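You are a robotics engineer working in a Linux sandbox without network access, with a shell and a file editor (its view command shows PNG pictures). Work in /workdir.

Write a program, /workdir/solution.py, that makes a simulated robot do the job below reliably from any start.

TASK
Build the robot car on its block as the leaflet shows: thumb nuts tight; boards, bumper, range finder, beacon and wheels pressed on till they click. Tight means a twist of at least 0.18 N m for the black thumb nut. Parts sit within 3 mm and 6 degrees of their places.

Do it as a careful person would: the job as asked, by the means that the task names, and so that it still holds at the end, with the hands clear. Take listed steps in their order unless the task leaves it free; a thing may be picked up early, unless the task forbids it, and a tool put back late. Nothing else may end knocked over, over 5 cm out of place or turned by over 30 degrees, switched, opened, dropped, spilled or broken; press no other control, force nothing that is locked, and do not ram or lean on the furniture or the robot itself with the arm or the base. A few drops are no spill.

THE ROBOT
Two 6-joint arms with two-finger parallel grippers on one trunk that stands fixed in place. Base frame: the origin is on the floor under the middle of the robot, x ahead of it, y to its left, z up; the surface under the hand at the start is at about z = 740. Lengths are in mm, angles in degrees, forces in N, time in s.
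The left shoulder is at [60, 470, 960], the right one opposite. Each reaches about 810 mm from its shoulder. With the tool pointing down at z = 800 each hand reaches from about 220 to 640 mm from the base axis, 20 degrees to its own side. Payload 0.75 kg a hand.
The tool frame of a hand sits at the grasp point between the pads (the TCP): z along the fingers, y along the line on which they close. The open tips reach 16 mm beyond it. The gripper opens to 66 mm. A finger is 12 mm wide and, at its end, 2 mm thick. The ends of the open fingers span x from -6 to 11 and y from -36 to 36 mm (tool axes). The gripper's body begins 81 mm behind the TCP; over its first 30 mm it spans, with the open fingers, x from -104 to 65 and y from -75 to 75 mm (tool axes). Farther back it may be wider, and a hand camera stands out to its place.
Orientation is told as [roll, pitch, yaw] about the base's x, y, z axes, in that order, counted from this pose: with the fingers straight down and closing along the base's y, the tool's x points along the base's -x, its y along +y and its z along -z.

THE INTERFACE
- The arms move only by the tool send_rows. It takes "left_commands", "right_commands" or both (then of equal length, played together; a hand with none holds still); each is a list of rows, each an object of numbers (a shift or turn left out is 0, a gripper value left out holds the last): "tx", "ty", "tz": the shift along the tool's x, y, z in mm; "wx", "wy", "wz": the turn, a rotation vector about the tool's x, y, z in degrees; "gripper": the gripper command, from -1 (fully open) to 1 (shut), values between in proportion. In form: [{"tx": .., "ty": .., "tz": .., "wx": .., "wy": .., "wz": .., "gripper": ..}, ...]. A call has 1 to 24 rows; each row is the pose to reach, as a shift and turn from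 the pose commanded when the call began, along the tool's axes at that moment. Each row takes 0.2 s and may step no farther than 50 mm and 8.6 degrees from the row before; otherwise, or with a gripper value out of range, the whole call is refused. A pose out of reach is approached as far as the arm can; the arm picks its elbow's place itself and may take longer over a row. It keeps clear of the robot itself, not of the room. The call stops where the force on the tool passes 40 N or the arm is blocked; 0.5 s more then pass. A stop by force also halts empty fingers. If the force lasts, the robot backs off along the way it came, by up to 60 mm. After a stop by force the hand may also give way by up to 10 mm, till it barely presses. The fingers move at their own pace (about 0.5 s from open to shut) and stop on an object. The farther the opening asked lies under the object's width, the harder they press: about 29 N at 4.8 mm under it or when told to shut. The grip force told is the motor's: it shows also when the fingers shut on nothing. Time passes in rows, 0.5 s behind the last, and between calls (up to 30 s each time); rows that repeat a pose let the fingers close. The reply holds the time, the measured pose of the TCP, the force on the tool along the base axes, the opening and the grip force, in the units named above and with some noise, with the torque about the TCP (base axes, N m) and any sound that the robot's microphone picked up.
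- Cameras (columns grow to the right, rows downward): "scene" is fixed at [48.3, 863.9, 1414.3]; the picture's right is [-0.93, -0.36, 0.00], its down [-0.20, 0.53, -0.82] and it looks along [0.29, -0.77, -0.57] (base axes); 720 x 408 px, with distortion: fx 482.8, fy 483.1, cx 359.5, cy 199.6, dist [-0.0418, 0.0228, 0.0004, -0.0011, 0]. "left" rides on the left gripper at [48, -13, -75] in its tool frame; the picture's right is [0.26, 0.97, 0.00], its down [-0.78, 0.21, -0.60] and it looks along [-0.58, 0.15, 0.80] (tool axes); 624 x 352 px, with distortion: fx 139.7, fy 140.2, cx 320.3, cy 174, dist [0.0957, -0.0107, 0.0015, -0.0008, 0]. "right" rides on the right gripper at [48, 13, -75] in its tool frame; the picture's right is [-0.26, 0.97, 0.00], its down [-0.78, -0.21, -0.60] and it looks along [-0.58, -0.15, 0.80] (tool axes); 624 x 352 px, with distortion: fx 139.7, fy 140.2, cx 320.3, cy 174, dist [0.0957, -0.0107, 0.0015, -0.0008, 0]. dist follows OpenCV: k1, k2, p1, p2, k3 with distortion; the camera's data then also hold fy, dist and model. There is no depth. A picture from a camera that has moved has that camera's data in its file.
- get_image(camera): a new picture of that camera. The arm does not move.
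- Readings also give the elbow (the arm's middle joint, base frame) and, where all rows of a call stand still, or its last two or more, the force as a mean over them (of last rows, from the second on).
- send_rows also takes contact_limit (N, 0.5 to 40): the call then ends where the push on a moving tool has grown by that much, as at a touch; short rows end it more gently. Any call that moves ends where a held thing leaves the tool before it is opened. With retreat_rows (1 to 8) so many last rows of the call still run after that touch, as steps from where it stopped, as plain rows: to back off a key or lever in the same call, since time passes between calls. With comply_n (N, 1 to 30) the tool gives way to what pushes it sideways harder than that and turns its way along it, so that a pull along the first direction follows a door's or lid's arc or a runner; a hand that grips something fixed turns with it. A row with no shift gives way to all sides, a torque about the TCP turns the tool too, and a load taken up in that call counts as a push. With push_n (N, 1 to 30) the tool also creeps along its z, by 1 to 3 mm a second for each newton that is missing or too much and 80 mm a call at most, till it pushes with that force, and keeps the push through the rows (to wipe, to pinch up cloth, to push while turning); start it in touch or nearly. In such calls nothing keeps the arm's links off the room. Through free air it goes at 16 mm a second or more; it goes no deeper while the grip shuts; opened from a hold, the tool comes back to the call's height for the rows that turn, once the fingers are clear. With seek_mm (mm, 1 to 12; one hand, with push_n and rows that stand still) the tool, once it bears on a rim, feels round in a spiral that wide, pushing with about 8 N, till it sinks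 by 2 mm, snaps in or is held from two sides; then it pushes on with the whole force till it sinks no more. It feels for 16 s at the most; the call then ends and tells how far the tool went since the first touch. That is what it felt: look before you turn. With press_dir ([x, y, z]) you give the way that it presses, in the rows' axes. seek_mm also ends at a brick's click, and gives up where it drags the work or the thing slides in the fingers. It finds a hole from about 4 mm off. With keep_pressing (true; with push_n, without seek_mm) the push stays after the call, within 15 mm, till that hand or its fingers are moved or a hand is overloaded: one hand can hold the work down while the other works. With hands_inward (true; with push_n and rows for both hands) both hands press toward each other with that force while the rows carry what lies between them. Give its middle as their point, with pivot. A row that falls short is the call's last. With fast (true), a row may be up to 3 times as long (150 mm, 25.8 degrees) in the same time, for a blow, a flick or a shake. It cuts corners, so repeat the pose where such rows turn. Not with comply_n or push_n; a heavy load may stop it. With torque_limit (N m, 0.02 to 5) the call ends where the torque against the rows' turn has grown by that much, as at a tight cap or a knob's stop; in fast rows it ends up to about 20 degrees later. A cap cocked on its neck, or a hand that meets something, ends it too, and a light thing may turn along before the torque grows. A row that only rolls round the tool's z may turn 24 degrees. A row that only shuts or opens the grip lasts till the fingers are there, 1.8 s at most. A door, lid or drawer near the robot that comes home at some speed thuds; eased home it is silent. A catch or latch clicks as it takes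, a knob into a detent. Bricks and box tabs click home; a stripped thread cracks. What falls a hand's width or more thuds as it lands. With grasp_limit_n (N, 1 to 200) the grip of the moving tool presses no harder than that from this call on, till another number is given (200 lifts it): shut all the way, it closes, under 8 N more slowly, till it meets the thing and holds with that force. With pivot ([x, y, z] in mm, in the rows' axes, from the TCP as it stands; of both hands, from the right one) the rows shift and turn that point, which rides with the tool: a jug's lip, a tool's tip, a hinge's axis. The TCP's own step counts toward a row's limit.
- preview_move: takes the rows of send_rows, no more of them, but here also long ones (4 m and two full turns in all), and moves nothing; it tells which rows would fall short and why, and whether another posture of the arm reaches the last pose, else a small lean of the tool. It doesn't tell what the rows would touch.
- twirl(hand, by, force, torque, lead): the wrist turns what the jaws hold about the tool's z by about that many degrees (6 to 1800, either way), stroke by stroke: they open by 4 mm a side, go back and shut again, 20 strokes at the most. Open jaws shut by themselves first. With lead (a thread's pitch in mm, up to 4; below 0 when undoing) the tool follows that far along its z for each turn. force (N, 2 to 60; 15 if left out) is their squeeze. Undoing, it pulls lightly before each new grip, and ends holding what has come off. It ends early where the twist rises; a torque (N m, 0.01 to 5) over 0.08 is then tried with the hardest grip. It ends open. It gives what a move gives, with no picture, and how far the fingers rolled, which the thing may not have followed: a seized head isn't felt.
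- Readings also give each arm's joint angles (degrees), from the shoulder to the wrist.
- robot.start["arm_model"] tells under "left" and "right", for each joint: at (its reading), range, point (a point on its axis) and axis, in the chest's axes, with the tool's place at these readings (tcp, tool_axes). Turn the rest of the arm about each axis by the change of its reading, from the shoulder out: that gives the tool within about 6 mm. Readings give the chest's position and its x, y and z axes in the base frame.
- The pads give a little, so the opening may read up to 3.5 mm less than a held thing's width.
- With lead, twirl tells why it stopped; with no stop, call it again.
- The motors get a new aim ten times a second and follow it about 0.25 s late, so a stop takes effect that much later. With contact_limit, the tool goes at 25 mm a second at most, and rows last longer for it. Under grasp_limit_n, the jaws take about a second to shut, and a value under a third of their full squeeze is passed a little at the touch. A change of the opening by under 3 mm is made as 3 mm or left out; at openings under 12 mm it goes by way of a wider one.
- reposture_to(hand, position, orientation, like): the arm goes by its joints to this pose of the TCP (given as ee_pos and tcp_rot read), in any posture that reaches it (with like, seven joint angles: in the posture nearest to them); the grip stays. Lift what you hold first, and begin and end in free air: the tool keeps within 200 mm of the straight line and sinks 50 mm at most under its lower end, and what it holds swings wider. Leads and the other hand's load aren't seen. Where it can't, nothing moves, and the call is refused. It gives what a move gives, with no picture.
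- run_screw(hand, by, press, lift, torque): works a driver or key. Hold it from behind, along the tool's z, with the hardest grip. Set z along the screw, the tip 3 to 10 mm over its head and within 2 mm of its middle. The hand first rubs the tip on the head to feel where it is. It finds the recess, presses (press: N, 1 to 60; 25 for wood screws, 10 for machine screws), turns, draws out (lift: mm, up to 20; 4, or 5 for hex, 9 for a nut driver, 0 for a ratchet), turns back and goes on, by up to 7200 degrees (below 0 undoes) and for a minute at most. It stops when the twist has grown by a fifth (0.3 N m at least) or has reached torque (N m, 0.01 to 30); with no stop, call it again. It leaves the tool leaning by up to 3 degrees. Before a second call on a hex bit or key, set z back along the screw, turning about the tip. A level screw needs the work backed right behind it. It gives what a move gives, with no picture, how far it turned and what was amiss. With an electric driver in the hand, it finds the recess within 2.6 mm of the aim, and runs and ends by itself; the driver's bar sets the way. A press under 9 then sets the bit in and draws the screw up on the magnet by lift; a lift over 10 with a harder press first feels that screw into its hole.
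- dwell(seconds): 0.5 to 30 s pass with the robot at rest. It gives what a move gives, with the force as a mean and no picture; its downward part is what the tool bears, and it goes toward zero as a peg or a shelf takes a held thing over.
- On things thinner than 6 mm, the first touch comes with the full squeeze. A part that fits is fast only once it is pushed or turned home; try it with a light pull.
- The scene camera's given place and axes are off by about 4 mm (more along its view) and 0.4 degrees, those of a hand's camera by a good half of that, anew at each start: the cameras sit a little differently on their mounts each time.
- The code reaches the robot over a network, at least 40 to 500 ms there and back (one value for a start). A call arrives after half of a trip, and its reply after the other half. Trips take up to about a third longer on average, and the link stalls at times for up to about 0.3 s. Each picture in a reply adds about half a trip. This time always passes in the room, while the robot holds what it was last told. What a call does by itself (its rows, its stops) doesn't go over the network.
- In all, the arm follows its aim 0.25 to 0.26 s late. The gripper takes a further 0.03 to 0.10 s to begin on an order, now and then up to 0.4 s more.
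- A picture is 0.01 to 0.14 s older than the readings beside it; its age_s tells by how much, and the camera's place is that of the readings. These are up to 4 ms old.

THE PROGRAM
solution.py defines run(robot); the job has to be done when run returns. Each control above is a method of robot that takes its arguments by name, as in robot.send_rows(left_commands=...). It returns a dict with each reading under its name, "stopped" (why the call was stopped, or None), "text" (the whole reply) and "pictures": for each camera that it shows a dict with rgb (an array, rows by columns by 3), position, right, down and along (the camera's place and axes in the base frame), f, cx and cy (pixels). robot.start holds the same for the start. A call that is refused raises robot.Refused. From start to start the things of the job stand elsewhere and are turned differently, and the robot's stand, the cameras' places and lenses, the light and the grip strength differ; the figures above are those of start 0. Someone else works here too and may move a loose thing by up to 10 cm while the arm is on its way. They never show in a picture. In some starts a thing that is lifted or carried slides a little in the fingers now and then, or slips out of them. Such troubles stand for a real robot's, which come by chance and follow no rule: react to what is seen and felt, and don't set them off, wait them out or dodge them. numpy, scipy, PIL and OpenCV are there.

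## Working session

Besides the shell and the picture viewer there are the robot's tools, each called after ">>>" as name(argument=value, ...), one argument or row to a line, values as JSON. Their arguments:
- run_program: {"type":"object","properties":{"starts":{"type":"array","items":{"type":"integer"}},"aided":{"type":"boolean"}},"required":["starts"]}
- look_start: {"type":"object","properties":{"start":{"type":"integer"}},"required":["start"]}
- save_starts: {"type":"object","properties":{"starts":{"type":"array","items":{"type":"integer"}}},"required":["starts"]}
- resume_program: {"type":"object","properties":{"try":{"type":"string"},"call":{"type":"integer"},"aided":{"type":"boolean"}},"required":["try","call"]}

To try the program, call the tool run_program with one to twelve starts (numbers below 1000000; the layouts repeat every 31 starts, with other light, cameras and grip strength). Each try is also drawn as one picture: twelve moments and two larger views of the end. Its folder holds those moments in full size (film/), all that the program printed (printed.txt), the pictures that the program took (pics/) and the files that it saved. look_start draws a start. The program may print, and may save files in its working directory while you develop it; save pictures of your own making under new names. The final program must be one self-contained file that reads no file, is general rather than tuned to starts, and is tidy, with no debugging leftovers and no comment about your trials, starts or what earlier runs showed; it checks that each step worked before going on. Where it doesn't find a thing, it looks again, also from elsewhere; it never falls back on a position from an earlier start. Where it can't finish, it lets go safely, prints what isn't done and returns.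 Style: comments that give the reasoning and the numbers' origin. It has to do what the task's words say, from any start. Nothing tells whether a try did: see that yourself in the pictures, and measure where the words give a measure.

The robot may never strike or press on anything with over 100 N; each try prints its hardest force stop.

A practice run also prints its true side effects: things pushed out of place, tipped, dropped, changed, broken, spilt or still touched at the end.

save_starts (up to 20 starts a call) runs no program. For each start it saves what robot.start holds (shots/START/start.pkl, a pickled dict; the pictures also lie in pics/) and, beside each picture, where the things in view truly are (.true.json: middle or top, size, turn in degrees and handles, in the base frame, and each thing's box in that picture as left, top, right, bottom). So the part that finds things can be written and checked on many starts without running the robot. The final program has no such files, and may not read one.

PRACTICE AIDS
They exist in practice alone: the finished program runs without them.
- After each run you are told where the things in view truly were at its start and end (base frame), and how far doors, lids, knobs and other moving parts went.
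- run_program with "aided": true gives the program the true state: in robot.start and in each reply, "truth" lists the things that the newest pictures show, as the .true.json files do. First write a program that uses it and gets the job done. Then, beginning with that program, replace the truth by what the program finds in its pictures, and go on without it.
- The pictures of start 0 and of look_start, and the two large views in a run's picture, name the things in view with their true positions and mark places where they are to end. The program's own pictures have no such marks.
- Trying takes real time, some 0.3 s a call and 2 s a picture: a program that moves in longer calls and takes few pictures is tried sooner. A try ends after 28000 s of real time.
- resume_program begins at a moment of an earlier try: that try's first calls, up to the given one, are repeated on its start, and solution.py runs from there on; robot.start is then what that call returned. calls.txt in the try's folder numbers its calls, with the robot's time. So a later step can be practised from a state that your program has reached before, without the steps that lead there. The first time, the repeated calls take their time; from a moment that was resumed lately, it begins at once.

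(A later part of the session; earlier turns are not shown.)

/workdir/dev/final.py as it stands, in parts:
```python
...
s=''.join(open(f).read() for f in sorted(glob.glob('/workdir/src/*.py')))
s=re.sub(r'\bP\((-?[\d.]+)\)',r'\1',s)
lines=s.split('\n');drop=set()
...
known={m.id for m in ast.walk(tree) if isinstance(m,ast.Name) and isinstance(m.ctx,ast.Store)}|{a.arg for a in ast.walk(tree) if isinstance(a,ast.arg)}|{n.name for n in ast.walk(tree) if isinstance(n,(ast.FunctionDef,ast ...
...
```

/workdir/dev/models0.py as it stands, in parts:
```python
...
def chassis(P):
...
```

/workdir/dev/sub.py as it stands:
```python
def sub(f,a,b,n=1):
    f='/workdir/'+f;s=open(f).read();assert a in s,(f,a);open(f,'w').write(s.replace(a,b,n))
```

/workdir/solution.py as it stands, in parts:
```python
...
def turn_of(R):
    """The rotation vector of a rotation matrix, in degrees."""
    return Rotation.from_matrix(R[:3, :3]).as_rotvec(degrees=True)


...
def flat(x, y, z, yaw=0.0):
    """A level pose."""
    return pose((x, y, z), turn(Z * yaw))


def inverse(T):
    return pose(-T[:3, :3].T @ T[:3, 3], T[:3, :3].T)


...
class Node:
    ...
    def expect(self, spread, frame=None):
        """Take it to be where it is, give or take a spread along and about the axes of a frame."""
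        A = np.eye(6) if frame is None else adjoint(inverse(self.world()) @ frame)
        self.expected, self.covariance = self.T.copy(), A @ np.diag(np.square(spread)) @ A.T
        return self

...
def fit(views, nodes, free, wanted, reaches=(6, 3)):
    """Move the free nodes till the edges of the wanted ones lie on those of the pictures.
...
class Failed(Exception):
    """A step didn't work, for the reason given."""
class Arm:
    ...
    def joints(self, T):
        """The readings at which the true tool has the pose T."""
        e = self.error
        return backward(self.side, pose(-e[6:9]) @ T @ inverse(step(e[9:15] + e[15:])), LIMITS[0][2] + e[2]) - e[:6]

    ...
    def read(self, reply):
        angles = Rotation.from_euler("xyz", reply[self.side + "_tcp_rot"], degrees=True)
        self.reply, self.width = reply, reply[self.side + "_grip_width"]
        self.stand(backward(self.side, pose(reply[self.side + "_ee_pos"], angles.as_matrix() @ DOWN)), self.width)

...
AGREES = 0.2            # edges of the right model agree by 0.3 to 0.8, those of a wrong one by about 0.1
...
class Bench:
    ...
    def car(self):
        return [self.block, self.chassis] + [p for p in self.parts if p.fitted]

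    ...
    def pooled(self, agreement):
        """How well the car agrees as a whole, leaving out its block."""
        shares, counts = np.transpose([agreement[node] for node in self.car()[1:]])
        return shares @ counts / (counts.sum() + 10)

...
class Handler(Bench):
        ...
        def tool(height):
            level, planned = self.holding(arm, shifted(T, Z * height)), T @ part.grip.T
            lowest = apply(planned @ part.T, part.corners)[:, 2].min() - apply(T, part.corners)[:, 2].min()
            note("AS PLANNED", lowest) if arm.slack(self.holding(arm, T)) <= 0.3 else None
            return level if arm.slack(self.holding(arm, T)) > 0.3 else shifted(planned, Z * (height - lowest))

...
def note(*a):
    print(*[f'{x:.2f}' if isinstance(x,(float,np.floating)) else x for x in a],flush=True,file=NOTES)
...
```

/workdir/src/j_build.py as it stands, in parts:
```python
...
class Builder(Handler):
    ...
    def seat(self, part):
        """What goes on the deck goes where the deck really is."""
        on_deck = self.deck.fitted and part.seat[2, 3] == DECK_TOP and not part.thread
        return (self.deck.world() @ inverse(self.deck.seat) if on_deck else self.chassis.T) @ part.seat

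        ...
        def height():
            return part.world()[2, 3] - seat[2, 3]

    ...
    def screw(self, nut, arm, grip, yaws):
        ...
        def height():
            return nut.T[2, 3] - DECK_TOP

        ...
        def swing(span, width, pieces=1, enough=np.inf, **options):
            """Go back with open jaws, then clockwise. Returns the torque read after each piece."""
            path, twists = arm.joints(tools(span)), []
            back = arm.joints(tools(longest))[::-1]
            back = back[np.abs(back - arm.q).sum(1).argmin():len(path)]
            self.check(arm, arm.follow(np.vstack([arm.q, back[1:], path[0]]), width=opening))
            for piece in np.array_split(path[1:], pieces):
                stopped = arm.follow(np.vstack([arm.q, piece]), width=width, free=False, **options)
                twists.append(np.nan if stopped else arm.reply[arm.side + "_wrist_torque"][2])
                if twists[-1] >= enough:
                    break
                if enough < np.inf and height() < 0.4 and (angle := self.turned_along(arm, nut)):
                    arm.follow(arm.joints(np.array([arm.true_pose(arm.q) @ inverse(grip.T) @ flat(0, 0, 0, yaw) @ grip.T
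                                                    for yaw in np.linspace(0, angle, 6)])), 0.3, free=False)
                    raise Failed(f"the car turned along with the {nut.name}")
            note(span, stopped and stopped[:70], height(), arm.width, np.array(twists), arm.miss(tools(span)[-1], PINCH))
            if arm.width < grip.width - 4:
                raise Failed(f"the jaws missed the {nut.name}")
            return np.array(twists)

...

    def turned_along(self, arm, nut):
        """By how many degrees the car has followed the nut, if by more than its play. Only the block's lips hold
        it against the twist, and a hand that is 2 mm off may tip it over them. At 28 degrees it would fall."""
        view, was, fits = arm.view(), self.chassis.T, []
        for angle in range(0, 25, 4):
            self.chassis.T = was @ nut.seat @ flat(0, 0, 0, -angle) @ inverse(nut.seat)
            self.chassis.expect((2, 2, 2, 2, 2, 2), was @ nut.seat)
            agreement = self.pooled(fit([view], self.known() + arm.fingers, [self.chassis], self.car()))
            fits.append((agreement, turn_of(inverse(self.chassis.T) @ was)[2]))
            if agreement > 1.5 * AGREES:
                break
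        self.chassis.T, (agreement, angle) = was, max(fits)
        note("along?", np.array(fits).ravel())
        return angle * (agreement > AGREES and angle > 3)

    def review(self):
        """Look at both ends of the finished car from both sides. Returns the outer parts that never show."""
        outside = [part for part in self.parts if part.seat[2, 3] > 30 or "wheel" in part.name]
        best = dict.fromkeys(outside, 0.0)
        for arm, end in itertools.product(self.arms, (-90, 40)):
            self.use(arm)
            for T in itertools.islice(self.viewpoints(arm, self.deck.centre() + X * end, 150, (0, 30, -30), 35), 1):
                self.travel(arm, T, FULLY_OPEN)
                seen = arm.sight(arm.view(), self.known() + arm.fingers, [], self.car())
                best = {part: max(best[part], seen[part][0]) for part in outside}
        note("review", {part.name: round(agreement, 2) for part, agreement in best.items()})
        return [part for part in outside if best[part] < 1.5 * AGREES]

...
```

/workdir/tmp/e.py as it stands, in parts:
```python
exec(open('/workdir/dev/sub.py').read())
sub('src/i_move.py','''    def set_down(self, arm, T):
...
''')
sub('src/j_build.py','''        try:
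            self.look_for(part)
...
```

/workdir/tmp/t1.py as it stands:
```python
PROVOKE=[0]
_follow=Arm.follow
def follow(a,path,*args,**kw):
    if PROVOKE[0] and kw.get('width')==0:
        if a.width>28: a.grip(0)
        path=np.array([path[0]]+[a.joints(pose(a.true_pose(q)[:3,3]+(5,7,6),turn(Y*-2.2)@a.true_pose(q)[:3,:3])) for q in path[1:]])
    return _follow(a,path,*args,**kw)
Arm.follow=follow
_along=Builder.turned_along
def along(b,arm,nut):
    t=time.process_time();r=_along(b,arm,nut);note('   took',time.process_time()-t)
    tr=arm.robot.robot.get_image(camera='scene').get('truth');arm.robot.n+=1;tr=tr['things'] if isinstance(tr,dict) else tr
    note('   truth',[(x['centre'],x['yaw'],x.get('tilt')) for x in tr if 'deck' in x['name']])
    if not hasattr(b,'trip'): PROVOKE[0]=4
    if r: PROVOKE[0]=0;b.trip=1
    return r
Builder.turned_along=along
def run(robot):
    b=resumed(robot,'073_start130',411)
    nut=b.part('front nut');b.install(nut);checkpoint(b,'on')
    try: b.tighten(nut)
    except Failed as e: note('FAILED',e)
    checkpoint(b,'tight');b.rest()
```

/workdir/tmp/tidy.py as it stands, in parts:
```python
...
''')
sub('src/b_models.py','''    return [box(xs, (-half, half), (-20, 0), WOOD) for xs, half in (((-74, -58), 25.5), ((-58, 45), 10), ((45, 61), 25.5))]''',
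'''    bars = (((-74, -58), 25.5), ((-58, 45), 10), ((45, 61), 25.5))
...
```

```bash
cd /workdir && python - <<'E'
exec(open('dev/sub.py').read())
s=open('src/j_build.py').read()
a=s.index("                if enough < np.inf and height() < 0.4 and (angle");b=s.index("            note(span, stopped")
s=s[:a]+'''                if enough < np.inf and height() < 0.4:
                    self.keep_straight(arm, nut)
'''+s[b:]
a=s.index("    def turned_along");b=s.index("    def review(self)")
s=s[:a]+'''    def keep_straight(self, arm, nut):
        """Only the block's lips hold the car against the twist, and a hand that is some mm off may tip it over
        them. Turned by 28 degrees it would fall off; so if it follows the nut, it is turned back at once."""
        view, was, stud, fits = arm.view(), self.chassis.T, self.seat(nut), []
        for angle in range(0, 25, 4):
            self.chassis.T = stud @ flat(0, 0, 0, -angle) @ inverse(nut.seat)
            self.chassis.expect((2, 2, 2, 2, 2, 2), stud)
            agreement = self.pooled(fit([view], self.known() + arm.fingers, [self.chassis], self.car()))
            fits.append((agreement, turn_of(inverse(self.chassis.T) @ was)[2]))
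            if agreement > 1.5 * AGREES:
                break
        self.chassis.T, (agreement, angle) = was, max(fits)
        note("along?", np.array(fits).ravel())
        if agreement > AGREES and angle > 3:      # the lips leave it 1 degree of play
            back = [stud @ flat(0, 0, 0, yaw) @ inverse(stud) @ arm.tool.T for yaw in np.linspace(0, angle, 6)]
            arm.follow(arm.joints(np.array(back)), 0.3, free=False)
            raise Failed(f"the car turned along with the {nut.name}")

'''+s[b:]
open('src/j_build.py','w').write(s)
E
sed -i 's/Builder.turned_along/Builder.keep_straight/g' tmp/t1.py
python dev/final.py && sed -n 1,420p solution.py
```

```text
2716 lines
undefined set()
"""Builds the robot car on its block, in the leaflet's order.

The hand cameras find everything: models of the kit are drawn as a camera should see them and moved till
their edges lie on those of the picture. The same fits tell where the hand truly is, which its motors don't.
For each part a planner chooses the hand and the grip, and sets the part down for a new grip where one won't
do. The part is looked at on the table, in the jaws and in its seat; one that is lost is searched for again.
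"""

import contextlib
import copy
import functools
import itertools
import re

import cv2
import numpy as np
from scipy.linalg import block_diag
from scipy.spatial import ConvexHull
from scipy.spatial.transform import Rotation

# ----------------------------------------------------------------------------------------------
# Poses: 4 x 4 matrices, mm and degrees.
# ----------------------------------------------------------------------------------------------

X, Y, Z = np.eye(3)


def turn(vector):
    """The rotation matrix of a rotation vector in degrees."""
    return cv2.Rodrigues(np.radians(np.array(vector, float)))[0]


def turn_of(R):
    """The rotation vector of a rotation matrix, in degrees."""
    return Rotation.from_matrix(R[:3, :3]).as_rotvec(degrees=True)


def pose(position=(0, 0, 0), R=np.eye(3)):
    T = np.eye(4)
    T[:3, :3], T[:3, 3] = R, position
    return T


def flat(x, y, z, yaw=0.0):
    """A level pose."""
    return pose((x, y, z), turn(Z * yaw))


def inverse(T):
    return pose(-T[:3, :3].T @ T[:3, 3], T[:3, :3].T)


def apply(T, points):
    return np.asarray(points, float) @ T[:3, :3].T + T[:3, 3]


def step(six):
    """The pose of a shift and a rotation vector."""
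    return pose(six[:3], turn(six[3:]))


def step_of(T):
    return np.r_[T[:3, 3], turn_of(T)]


def adjoint(T):
    """Turns a small six-step in the frame T into the same motion in the frame that T is given in."""
    R = T[:3, :3]
    return np.block([[R, np.radians(np.cross(T[:3, 3], R.T).T)], [np.zeros((3, 3)), R]])


def shifted(T, shift):
    """T, moved along the axes of the frame that it is given in."""
    return pose(T[:3, 3] + shift, T[:3, :3])


def grid(*ranges):
    """All combinations of these values, as rows."""
    return np.array(list(itertools.product(*ranges)), float)


def evenly(most, pitch):
    return np.arange(-most, most + 0.01, pitch)


def heading(vector):
    return np.degrees(np.arctan2(vector[1], vector[0]))


def wrap(angle, period=360.0):
    return (angle + period / 2) % period - period / 2


def norm(vector):
    return float(np.linalg.norm(vector))


class Solid:
    """A convex solid of one colour: its corners, and its faces as normal . x <= offset."""

    def __init__(self, corners, colour):
        self.corners = np.array(corners, float)
        planes = np.unique(ConvexHull(self.corners).equations.round(5), axis=0)
        self.normals, self.offsets = planes[:, :3], -planes[:, 3]
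        self.colour = np.array(colour, np.float32)


def box(xs, ys, zs, colour):
    return Solid(list(itertools.product(xs, ys, zs)), colour)


def prism(outline, ends, colour, axis=2):
    """An outline (in the two other coordinates) drawn out along an axis."""
    return Solid([np.insert(np.array(p, float), axis, e) for e in ends for p in outline], colour)


def circle(centre, radius, sides=16):
    a = (np.arange(sides) + 0.5) * 2 * np.pi / sides
    return np.array(centre) + np.c_[np.cos(a), np.sin(a)] * radius * 2 / (1 + np.cos(np.pi / sides))


def rod(centre, radius, ends, colour, axis=2, sides=16):
    return prism(circle(centre, radius, sides), ends, colour, axis)


def turned(profile, colour, axis=2, sides=16):
    """A body of revolution from (radius, height) pairs."""
    return Solid([np.insert(p, axis, h) for r, h in profile for p in circle((0, 0), r, sides)], colour)


def rounded(xs, ys, radius):
    """The outline of a rectangle with round corners."""
    return [(x - sx * radius * (1 - np.cos(a)), y - sy * radius * (1 - np.sin(a)))
            for x, sx in zip(xs, (-1, 1)) for y, sy in zip(ys, (-1, 1))
            for a in np.linspace(0, np.pi / 2, 4)]


class Node:
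    """Something with a pose T in its parent's frame, and solids if it can be seen.

    expected and covariance (of a six-step along its own axes) are what is known of T before a
    picture is fitted.
    """

    def __init__(self, name, T, solids=(), parent=None):
        self.name, self.T, self.solids, self.parent = name, T.copy(), list(solids), parent
        self.expected, self.covariance = T.copy(), np.eye(6)
        self.corners = np.vstack([s.corners for s in self.solids] or [np.zeros(3)])
        self.low, self.high = self.corners.min(0), self.corners.max(0)
        self.middle = (self.low + self.high) / 2
        self.radius = np.linalg.norm(self.corners - self.middle, axis=1).max()

    def world(self):
        return self.T if self.parent is None else self.parent.world() @ self.T

    def centre(self):
        return apply(self.world(), self.middle)

    def chain(self):
        return [self] + ([] if self.parent is None else self.parent.chain())

    def expect(self, spread, frame=None):
        """Take it to be where it is, give or take a spread along and about the axes of a frame."""
        A = np.eye(6) if frame is None else adjoint(inverse(self.world()) @ frame)
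        self.expected, self.covariance = self.T.copy(), A @ np.diag(np.square(spread)) @ A.T
        return self

    def attach(self, parent):
        """Hang this on another parent (None: the room) without moving it."""
        T = self.world()
        self.T, self.parent = (T if parent is None else inverse(parent.world()) @ T), parent


# ----------------------------------------------------------------------------------------------
# The kit. Sizes are measured from close pictures of the parts; colours are as they appear beside
# the table's top when that is balanced to TABLE. Each part is drawn as it sits in the car, whose
# frame has x toward the rear, y across and z up from the chassis; the origin is under its middle.
# ----------------------------------------------------------------------------------------------

TABLE, WALL, PAPER, WOOD = (150, 168, 176), (185, 183, 175), (235, 233, 222), (195, 160, 110)
BLUE, BLACK, DARK = (62, 118, 195), (52, 52, 52), (42, 42, 42)
YELLOW, RIM, BRASS, ORANGE, AMBER = (222, 190, 28), (135, 110, 18), (147, 127, 68), (226, 112, 48), (215, 138, 45)
WHITE, LIGHT, GREY, STEEL = (225, 225, 220), (195, 195, 193), (146, 146, 148), (155, 150, 140)
GREEN, PURPLE, CREAM = (52, 76, 62), (96, 66, 106), (195, 186, 155)
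SIDES = (-1, 1)


def mirrored(half):
    return half + [(x, -y) for x, y in half]


def bay(front, rear, side, leg, heights):
    """Four corner guides, 2 mm thick, round the space front..rear by -side..side."""
    return [wall for x, out in ((front, -1), (rear, 1)) for s in SIDES for wall in (
        box((x, x + 2 * out), (s * (side + 2), s * (side - leg)), heights, BLACK),
        box((x + 2 * out, x - leg * out), (s * side, s * (side + 2)), heights, BLACK))]


def chassis_model():
    end, narrow, wide, under = 113, 40, 54.9, (-2.3, 0)
    neck, hip, rump, corner = -45, 92, 104, 5.9
    solids = [prism(mirrored([(-end, narrow - corner), (corner - end, narrow), (end - corner, narrow),
                              (end, narrow - corner)]), under, BLUE),
              prism(mirrored([(-56.9, narrow), (neck, wide), (hip, wide), (rump, narrow)]), under, BLUE)]
    solids += bay(-110, -94, 20.9, 5.5, (0, 5.1))         # bumper
    solids += bay(-63.5, -18.5, 22.4, 7.5, (0, 5.6))  # driver board
    solids += bay(-11.6, 21.5, 29.9, 8.5, (0, 9))       # cell pack
    nose, tail, inner, outer, high = 24.2, 91, 31.9, 51.9, (0, 7.8)
    rails, slot, pitch, lane = ((44, 51.9), (71, 89)), -28.5, 20, 45.5
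    for s in SIDES:                                                  # motor bays and slots
        solids += [box(xs, (s * inner, s * outer), high, BLACK) for xs in ((nose - 2, nose), (tail, tail + 2))]
        solids += [box(xs, (s * a, s * b), high, BLACK) for xs in rails
                   for a, b in ((inner - 2, inner), (outer, outer + 2))]
        solids += [box((slot + k * pitch - 5.5, slot + k * pitch + 5.5), (s * (lane - 1.5), s * (lane + 1.5)),
                       (0, 0.05), (120, 135, 145)) for k in range(3)]
    return solids


def stud_model():
    """Only the threaded ends can be seen well: the polished shanks mirror the chassis."""
    radius, ends = 3.1, (44, 57)
    return [rod((s * 75, 0), radius, ends, LIGHT) for s in SIDES]


def block_model():
    floor, top, half, side, end, inner, outer = -43.7, -36.6, 51.8, 44.6, 127.3, 87, 116.6
    return [box((-end, end), (-half, half), (floor, top), WOOD)] + [
        box((s * inner, s * outer), (-side, side), (top, -3), WOOD) for s in SIDES]


def deck_model():
    top = 4.6
    solids = [prism(rounded((-114.5, 114.5), (-43, 43), 6.1), (0, top), LIGHT)]
    high = (top, 9.7)
    solids += bay(-111.6, -93.5, 15, 5.5, high)          # range finder
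    solids += bay(-58.6, -12.8, 38.9, 8.5, high)           # breadboard
    solids += bay(-3.9, 58.6, 39.8, 8.6, high)               # controller board
    front, rear, side, tall = 91.8, 111, 14.1, (top, 22.7)   # battery pocket
    solids += [box(xs, (-side - 2, side + 2), tall, BLACK) for xs in ((front - 2, front), (rear, rear + 2))]
    solids += [box((front, rear), (s * side, s * (side + 2)), tall, BLACK) for s in SIDES]
    solids += [box((front, rear), (-side, side), (top, top + 0.05), (70, 70, 70))]      # its floor is in the shade
    centre = (-74.6, -30)                                      # beacon ring
    inner, outer = circle(centre, 6.6, 10), circle(centre, 8.9, 10)
    solids += [prism([inner[k - 1], inner[k], outer[k - 1], outer[k]], high, BLACK) for k in range(10)]
    paint, y, barb, head, shaft = (top, top + 0.05), 28.4, -74.1, 9, 3.1
    solids += [prism([(-82.9, y), (barb, y - head), (barb, y + head)], paint, (215, 45, 40)),
               box((barb, -67.1), (y - shaft, y + shaft), paint, (215, 45, 40))]
    return solids + [rod((s * 75, 0), 3.5, paint, (95, 90, 85)) for s in SIDES]


def stand_model():
    """The wooden H that the deck comes on, in the deck's frame."""
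    bars = (((-74, -58), 25.5), ((-58, 45), 10), ((45, 61), 25.5))
    return [box(xs, (-half, half), (-20, 0), WOOD) for xs, half in bars]


def motor_model(s):
    """s is the side of the car that it goes on; the long end of its shaft points there."""
    half, neck, can, cap, flats, strap = 9.1, -4.6, -15.4, -25.6, 8.5, 9.2

    def barrel(xs, radius, colour):
        return prism(np.clip(circle((0, 11), radius), (-flats, 0), (flats, 23)), xs, colour, 0)

    low, high, r = 7.8, 14.1, 9.5
    return [prism(rounded((neck, 32.3), (0, 21.6), 2.5), (-half, half), YELLOW, 1),
            barrel((can, neck), 10.3, YELLOW), barrel((cap, can), r, STEEL), barrel((-30.6, cap), r, DARK),
            box((-32.2, can), (-strap, strap), (low, high), (165, 165, 160)),
            rod((20.9, 11), 2.7, (s * -14, s * 21.6), WHITE, 1, 10)]


def clamp_model():
    half, under, top, block_end = 11.2, 5, 10, 31
    tab, inner, outer = 5.9, 16.1, 39.9
    return [prism(rounded((-half, half), (-51, 51), 6.2), (under, top), GREY),
            box((-half, half), (-block_end, block_end), (0, under), GREY),
            rod((0, 0), 3.5, (top, top + 0.05), DARK)] + [
        box((-tab, tab), (s * inner, s * outer), (top, 18), (162, 162, 164)) for s in SIDES]


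def cells_model():
    half, end, inside, apart, radius, top = 14.8, 28.9, 24.5, 8, 7.3, 29.6
    return ([box((-half, half), (s * inside, s * end), (0, top), DARK) for s in SIDES]
            + [rod((s * apart, z), radius, (-inside, inside), CREAM, 1, 12) for z in (7.5, 22.4) for s in SIDES]
            + [box((-1.5, 1.5), (-inside, inside), (0, 27.6), DARK)]
            + [box((-half, half), (-inside, inside), zs, DARK) for zs in ((0, 2), (12.1, 19))])


def driver_model():
    half, top, high, blue, sink, caps = 21.6, 5.9, 15.7, (62, 98, 165), 11, 14.7
    sides, inner, outer, ring, radius = (1.6, 12.1), 13.1, 20.3, 18.5, 4.1
    tips, spine, peak, paint = -21.2, -10.9, 29.5, (top, top + 0.05)
    fins = [((tips, spine), (y - 0.55, y + 0.55)) for y in np.linspace(-sink, sink, 6)]
    fins.append(((spine, -7.3), (-sink, sink)))
    diodes, near, far = (-13.9, 1), 14.9, 18.7
    return ([box((-half, half), (-half, half), (0, top - 1.5), (200, 190, 175)),
             box((-half, half), (-half, half), (top - 1.5, top), (140, 44, 44)),
             box((14, 20.7), (-14.5, 1.4), (top, high), blue)]
            + [box(xs, ys, zs, colour) for xs, ys in fins
               for zs, colour in (((top, peak - 0.05), (50, 42, 42)), ((peak - 0.05, peak), (105, 100, 95)))]
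            + [rod(centre, radius, zs, colour, sides=10) for centre in ((3.5, -6.2), (9.4, 6.6))
               for zs, colour in (((top, caps - 0.05), (85, 50, 50)), ((caps - 0.05, caps), (205, 203, 195)))]
            + [box(sides, (s * inner, s * outer), (top, high), blue) for s in SIDES]
            + [box(diodes, (s * near, s * far), paint, (70, 42, 42)) for s in SIDES]
            + [rod((a * ring, b * ring), 2.6, paint, (150, 140, 130), sides=8) for a in SIDES for b in SIDES])


def bumper_model():
    half, under, end, strip = 6.7, 6.6, 49.9, 48.5
    return [prism(rounded((-half, half), (-end, end), 2), (under, 19.8), ORANGE),
            box((-10.8, -half), (-strip, strip), (7.6, 18.7), BLACK),
            box((-7, 7), (-20, 20), (0, under), ORANGE)]


def spacer_model(length):
    return [rod((0, 0), 7.8, (0, length), BRASS), rod((0, 0), 3.4, (-0.05, length + 0.05), (70, 55, 25))]


def nut_model():
    under, top = 5.2, 14.9
    return [rod((0, 0), 12.7, (under, top), BLACK, sides=20), rod((0, 0), 7, (0, under), BLACK),
            rod((0, 0), 3, (-0.05, top + 0.05), (15, 15, 15))]


def controller_model():
    half, end, tray, top, header = 30.3, 38.9, 8, 9.6, 17.7
    x, y, r = 11.4, 7.6, 7
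    return [box((-half, half), (-end, end), (0, tray), WHITE),
            box((-27, 27.1), (-35.9, 36), (tray, top), GREEN),
            box((-25.7, -23), (-15.7, 32.2), (top, header), DARK),
            box((23.4, 26), (-6, 32), (top, header), DARK),
            box((-18.9, -7), (-40, -23.9), (top, 20.4), LIGHT),
            box((10.2, 20.7), (-36, -27.1), (top, 19.2), DARK),
            box((0.2, 9.8), (23.6, 34), (top, 12), STEEL),
            rod((14.3, -11), 3.2, (top, 15), WHITE, sides=10),
            rod((13.1, -18.4), 3.2, (top, 15), WHITE, sides=10),
            box((-3.7, 0), (-25, -14.1), (top, 13), STEEL),
            prism([(x - r, y), (x + r, y), (x, y - r), (x, y + r)], (top, top + 1.5), (70, 70, 72))]


def breadboard_model():
    half, end, top, field, outer, hole_x, hole_y = 22, 38, 9.9, 29.1, 19.3, 16, 33.3
    paint, nub, nubs = (top, top + 0.05), 20.3, (0, 7)
    return ([box((-half, half), (-end, end), (0, top), WHITE),
             box((-2, 2), (-end - 1.5, -end), nubs, WHITE),
             box((-outer, outer), (-field, field), paint, (200, 200, 195)),
             box((-1.2, 1.2), (-field, field), (top, top + 0.1), (120, 120, 116))]
            + [box((-half - 1.5, -half), (s * nub - 2, s * nub + 2), nubs, WHITE) for s in SIDES]
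            + [rod((a * hole_x, b * hole_y), 2.3, paint, (110, 108, 102), sides=8) for a in SIDES for b in SIDES])


def battery_model():
    half, end, top = 8.5, 13, 46.1
    return [prism(rounded((-half, half), (-end, end), 2), (0, top), PURPLE),
            box((1.2 - half, half - 1.2), (1.2 - end, end - 1.2), (top, top + 0.05), BLACK)] + [
        rod((0, s * 6.4), 3.3, (top, top + 2), STEEL, sides=8) for s in SIDES]


def finder_model():
    foot, sole, back, board, half, plate = 13.8, 6.3, 9.5, 3.5, 22.2, 11.9
    eye, level, radius, mesh, front = 9.6, 18.6, 7.3, 5.5, -8.9
    return [box((back - 16, back), (-foot, foot), (0, sole), WHITE),
            box((board + 1.6, back), (-plate, plate), (sole, 23.2), WHITE),
            box((board, board + 1.6), (-half, half), (8.8, 26.9), (130, 48, 46))] + [
        solid for s in SIDES for solid in (rod((s * eye, level), radius, (front, board), (175, 175, 172), 0, 12),
                                           rod((s * eye, level), mesh, (front - 0.05, front), BLACK, 0, 12))]


def beacon_model():
    plug, base, radius, top = 4.8, 13.4, 8.1, 31.6
    return [rod((0, 0), 5.9, (0, plug), BLACK), rod((0, 0), 8.9, (plug, base), BLACK),
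            turned([(radius, base), (radius, top - 7), (0.85 * radius, top - 3.3), (0.5 * radius, top - 0.8),
                    (0.1, top)], AMBER)]


def wheel_model():
    """About its axle."""
    half, shoulder, tread, wall, rim = 12.7, 10, 32.5, 29.7, 25.7
    return [turned([(wall, -half), (tread, -shoulder), (tread, shoulder), (wall, half)], (50, 49, 49), 1, 24),
            rod((0, 0), rim, (-half - 0.05, half + 0.05), RIM, 1, 24)]


def leaflet_model():
    """An A3 card, from the middle of its lower edge; it leans back by 30 degrees."""
    return [prism([(0, 0), (2, 0), (150.5, 257), (148.5, 257)], (-210, 210), PAPER, 1)]


def finger_model(s):
    """In the tool's axes, from the inner face of its tip; s is its side. The wedge comes first."""
    tip, waist, root, grey = 16, -32.4, -55.2, (62, 62, 62)
    back, front, thick = -2.5, 7.8, 0.6
    back_waist, front_waist, inner_waist, outer_waist = -20, 17.1, 4.9, 23.5
    back_root, inner_root, outer_root = -28, 7.2, 26.9
    at_waist = [(x, s * y, waist) for x in (back_waist, front_waist) for y in (inner_waist, outer_waist)]
    knuckle = circle((16.7, -49.4), 9.6, 12)
    return [Solid([(x, s * y, tip) for x in (back, front) for y in (0, thick)] + at_waist, grey),
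            Solid(at_waist + [(x, s * y, root) for x in (back_root, 15) for y in (inner_root, outer_root)], grey),
            prism(knuckle, (s * inner_root, s * outer_root), grey, 1),
            box((-19.5, 18), (s * 7.7, s * 27.2), (-82, root), grey)]


# ----------------------------------------------------------------------------------------------
# Seeing: draw the models as the camera should see them, and move them till the edges agree.
# ----------------------------------------------------------------------------------------------

FOCAL, WIDTH, HEIGHT = 160.0, 640, 368      # the undistorted picture; it covers the whole lens
CENTRE = np.array([WIDTH - 1, HEIGHT - 1]) / 2
HALF_PROFILE = 3.0                          # px to each side of an edge: twice the worst blur
PROFILE_STEP = 0.5
EDGE_NOISE = 1.0                            # px; generous, as neighbouring points err together


class View:
    """One picture of a hand camera, undistorted and balanced, with the node of its camera."""

    def __init__(self, picture, camera, balance=(1, 1, 1), blur=1.1):
        lens = np.array([[picture["f"], 0, picture["cx"] - 0.3], [0, picture["fy"], picture["cy"] - 0.3], [0, 0, 1]])
        ideal = np.array([[FOCAL, 0, CENTRE[0]], [0, FOCAL, CENTRE[1]], [0, 0, 1]])
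        u, v = cv2.initUndistortRectifyMap(lens, np.array(picture["dist"], float), None, ideal,
                                           (WIDTH, HEIGHT), cv2.CV_32FC1)
        rgb = np.asarray(picture["rgb"], np.float32)
```

```bash
cd /workdir && python - <<'E'
import re
s=open('src/b_models.py').read()
# align the trailing comments as they will stand in the final file
out=[]
for l in s.split('\n'):
    m=re.match(r'^(    \S.*?\S)\s{2,}(# .*)$',l)
    if m:
        clean=re.sub(r'\bP\((-?[\d.]+)\)',r'\1',m[1]);l=m[1]+' '*max(64-len(clean),6)+m[2]
    out.append(l)
open('src/b_models.py','w').write('\n'.join(out))
E
python dev/final.py; grep -n "  # " solution.py | sed -n 1,14p; grep -n -i -E "start[s ]|trial|\brun\b|\bruns\b|tried|earlier|debug|layout|practice|TODO" solution.py | grep -E '#|"""' | cut -c1-150; grep -n "print(" solution.py; grep -n "open(\|import os\|pickle" solution.py
```

```text
2716 lines
undefined set()
205:    solids += bay(-110, -94, 20.9, 5.5, (0, 5.1))               # bumper
206:    solids += bay(-63.5, -18.5, 22.4, 7.5, (0, 5.6))            # driver board
207:    solids += bay(-11.6, 21.5, 29.9, 8.5, (0, 9))               # cell pack
210:    for s in SIDES:                                             # motor bays and slots
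235:    solids += bay(-111.6, -93.5, 15, 5.5, high)                 # range finder
236:    solids += bay(-58.6, -12.8, 38.9, 8.5, high)                # breadboard
237:    solids += bay(-3.9, 58.6, 39.8, 8.6, high)                  # controller board
238:    front, rear, side, tall = 91.8, 111, 14.1, (top, 22.7)      # battery pocket
241:    solids += [box((front, rear), (-side, side), (top, top + 0.05), (70, 70, 70))]      # its floor is in the shade
242:    centre = (-74.6, -30)                                       # beacon ring
405:FOCAL, WIDTH, HEIGHT = 160.0, 640, 368      # the undistorted picture; it covers the whole lens
407:HALF_PROFILE = 3.0                          # px to each side of an edge: twice the worst blur
409:EDGE_NOISE = 1.0                            # px; generous, as neighbouring points err together
494:            shade = 0.72 + 0.28 * (solid.normals[front] @ W[2, :3])     # the light comes from above
1126:        """Run through a list of joint readings, easing in and out. In free air, learn from the end."""
1916:    start = arm.joints(arm.true_pose(arm.q))       # the same place, if need be with the elbow less straight
2403:            goal = leg.start @ flat(0, 0, 0, yaw + 2 * np.sign(yaw))      # it stays up to 4 degrees behind the pads
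2589:        """Run a nut down stroke by stroke, counting its turns, then turn on till the jaws slip, which they
2338:                print(f"Trouble: {trouble}.")
2350:                print(f"Trouble: the {part.name} has come loose.")
2431:                print(f"Trouble: {trouble}.")
2583:                print(f"Trouble: {trouble}.")
2649:        print(f"The {nut.name} took a twist of {sorted(twists)[-2]:.2f} N m.")
2713:        print(f"Stopped: {trouble}.")
2716:    print("Not done: " + ", ".join(missing) + "." if missing else "The car is built.")
```

```bash
cd /workdir && cp solution.py tmp/clean_c.py && cp -r src tmp/src_ctx16b
```

```text
(no output)
```

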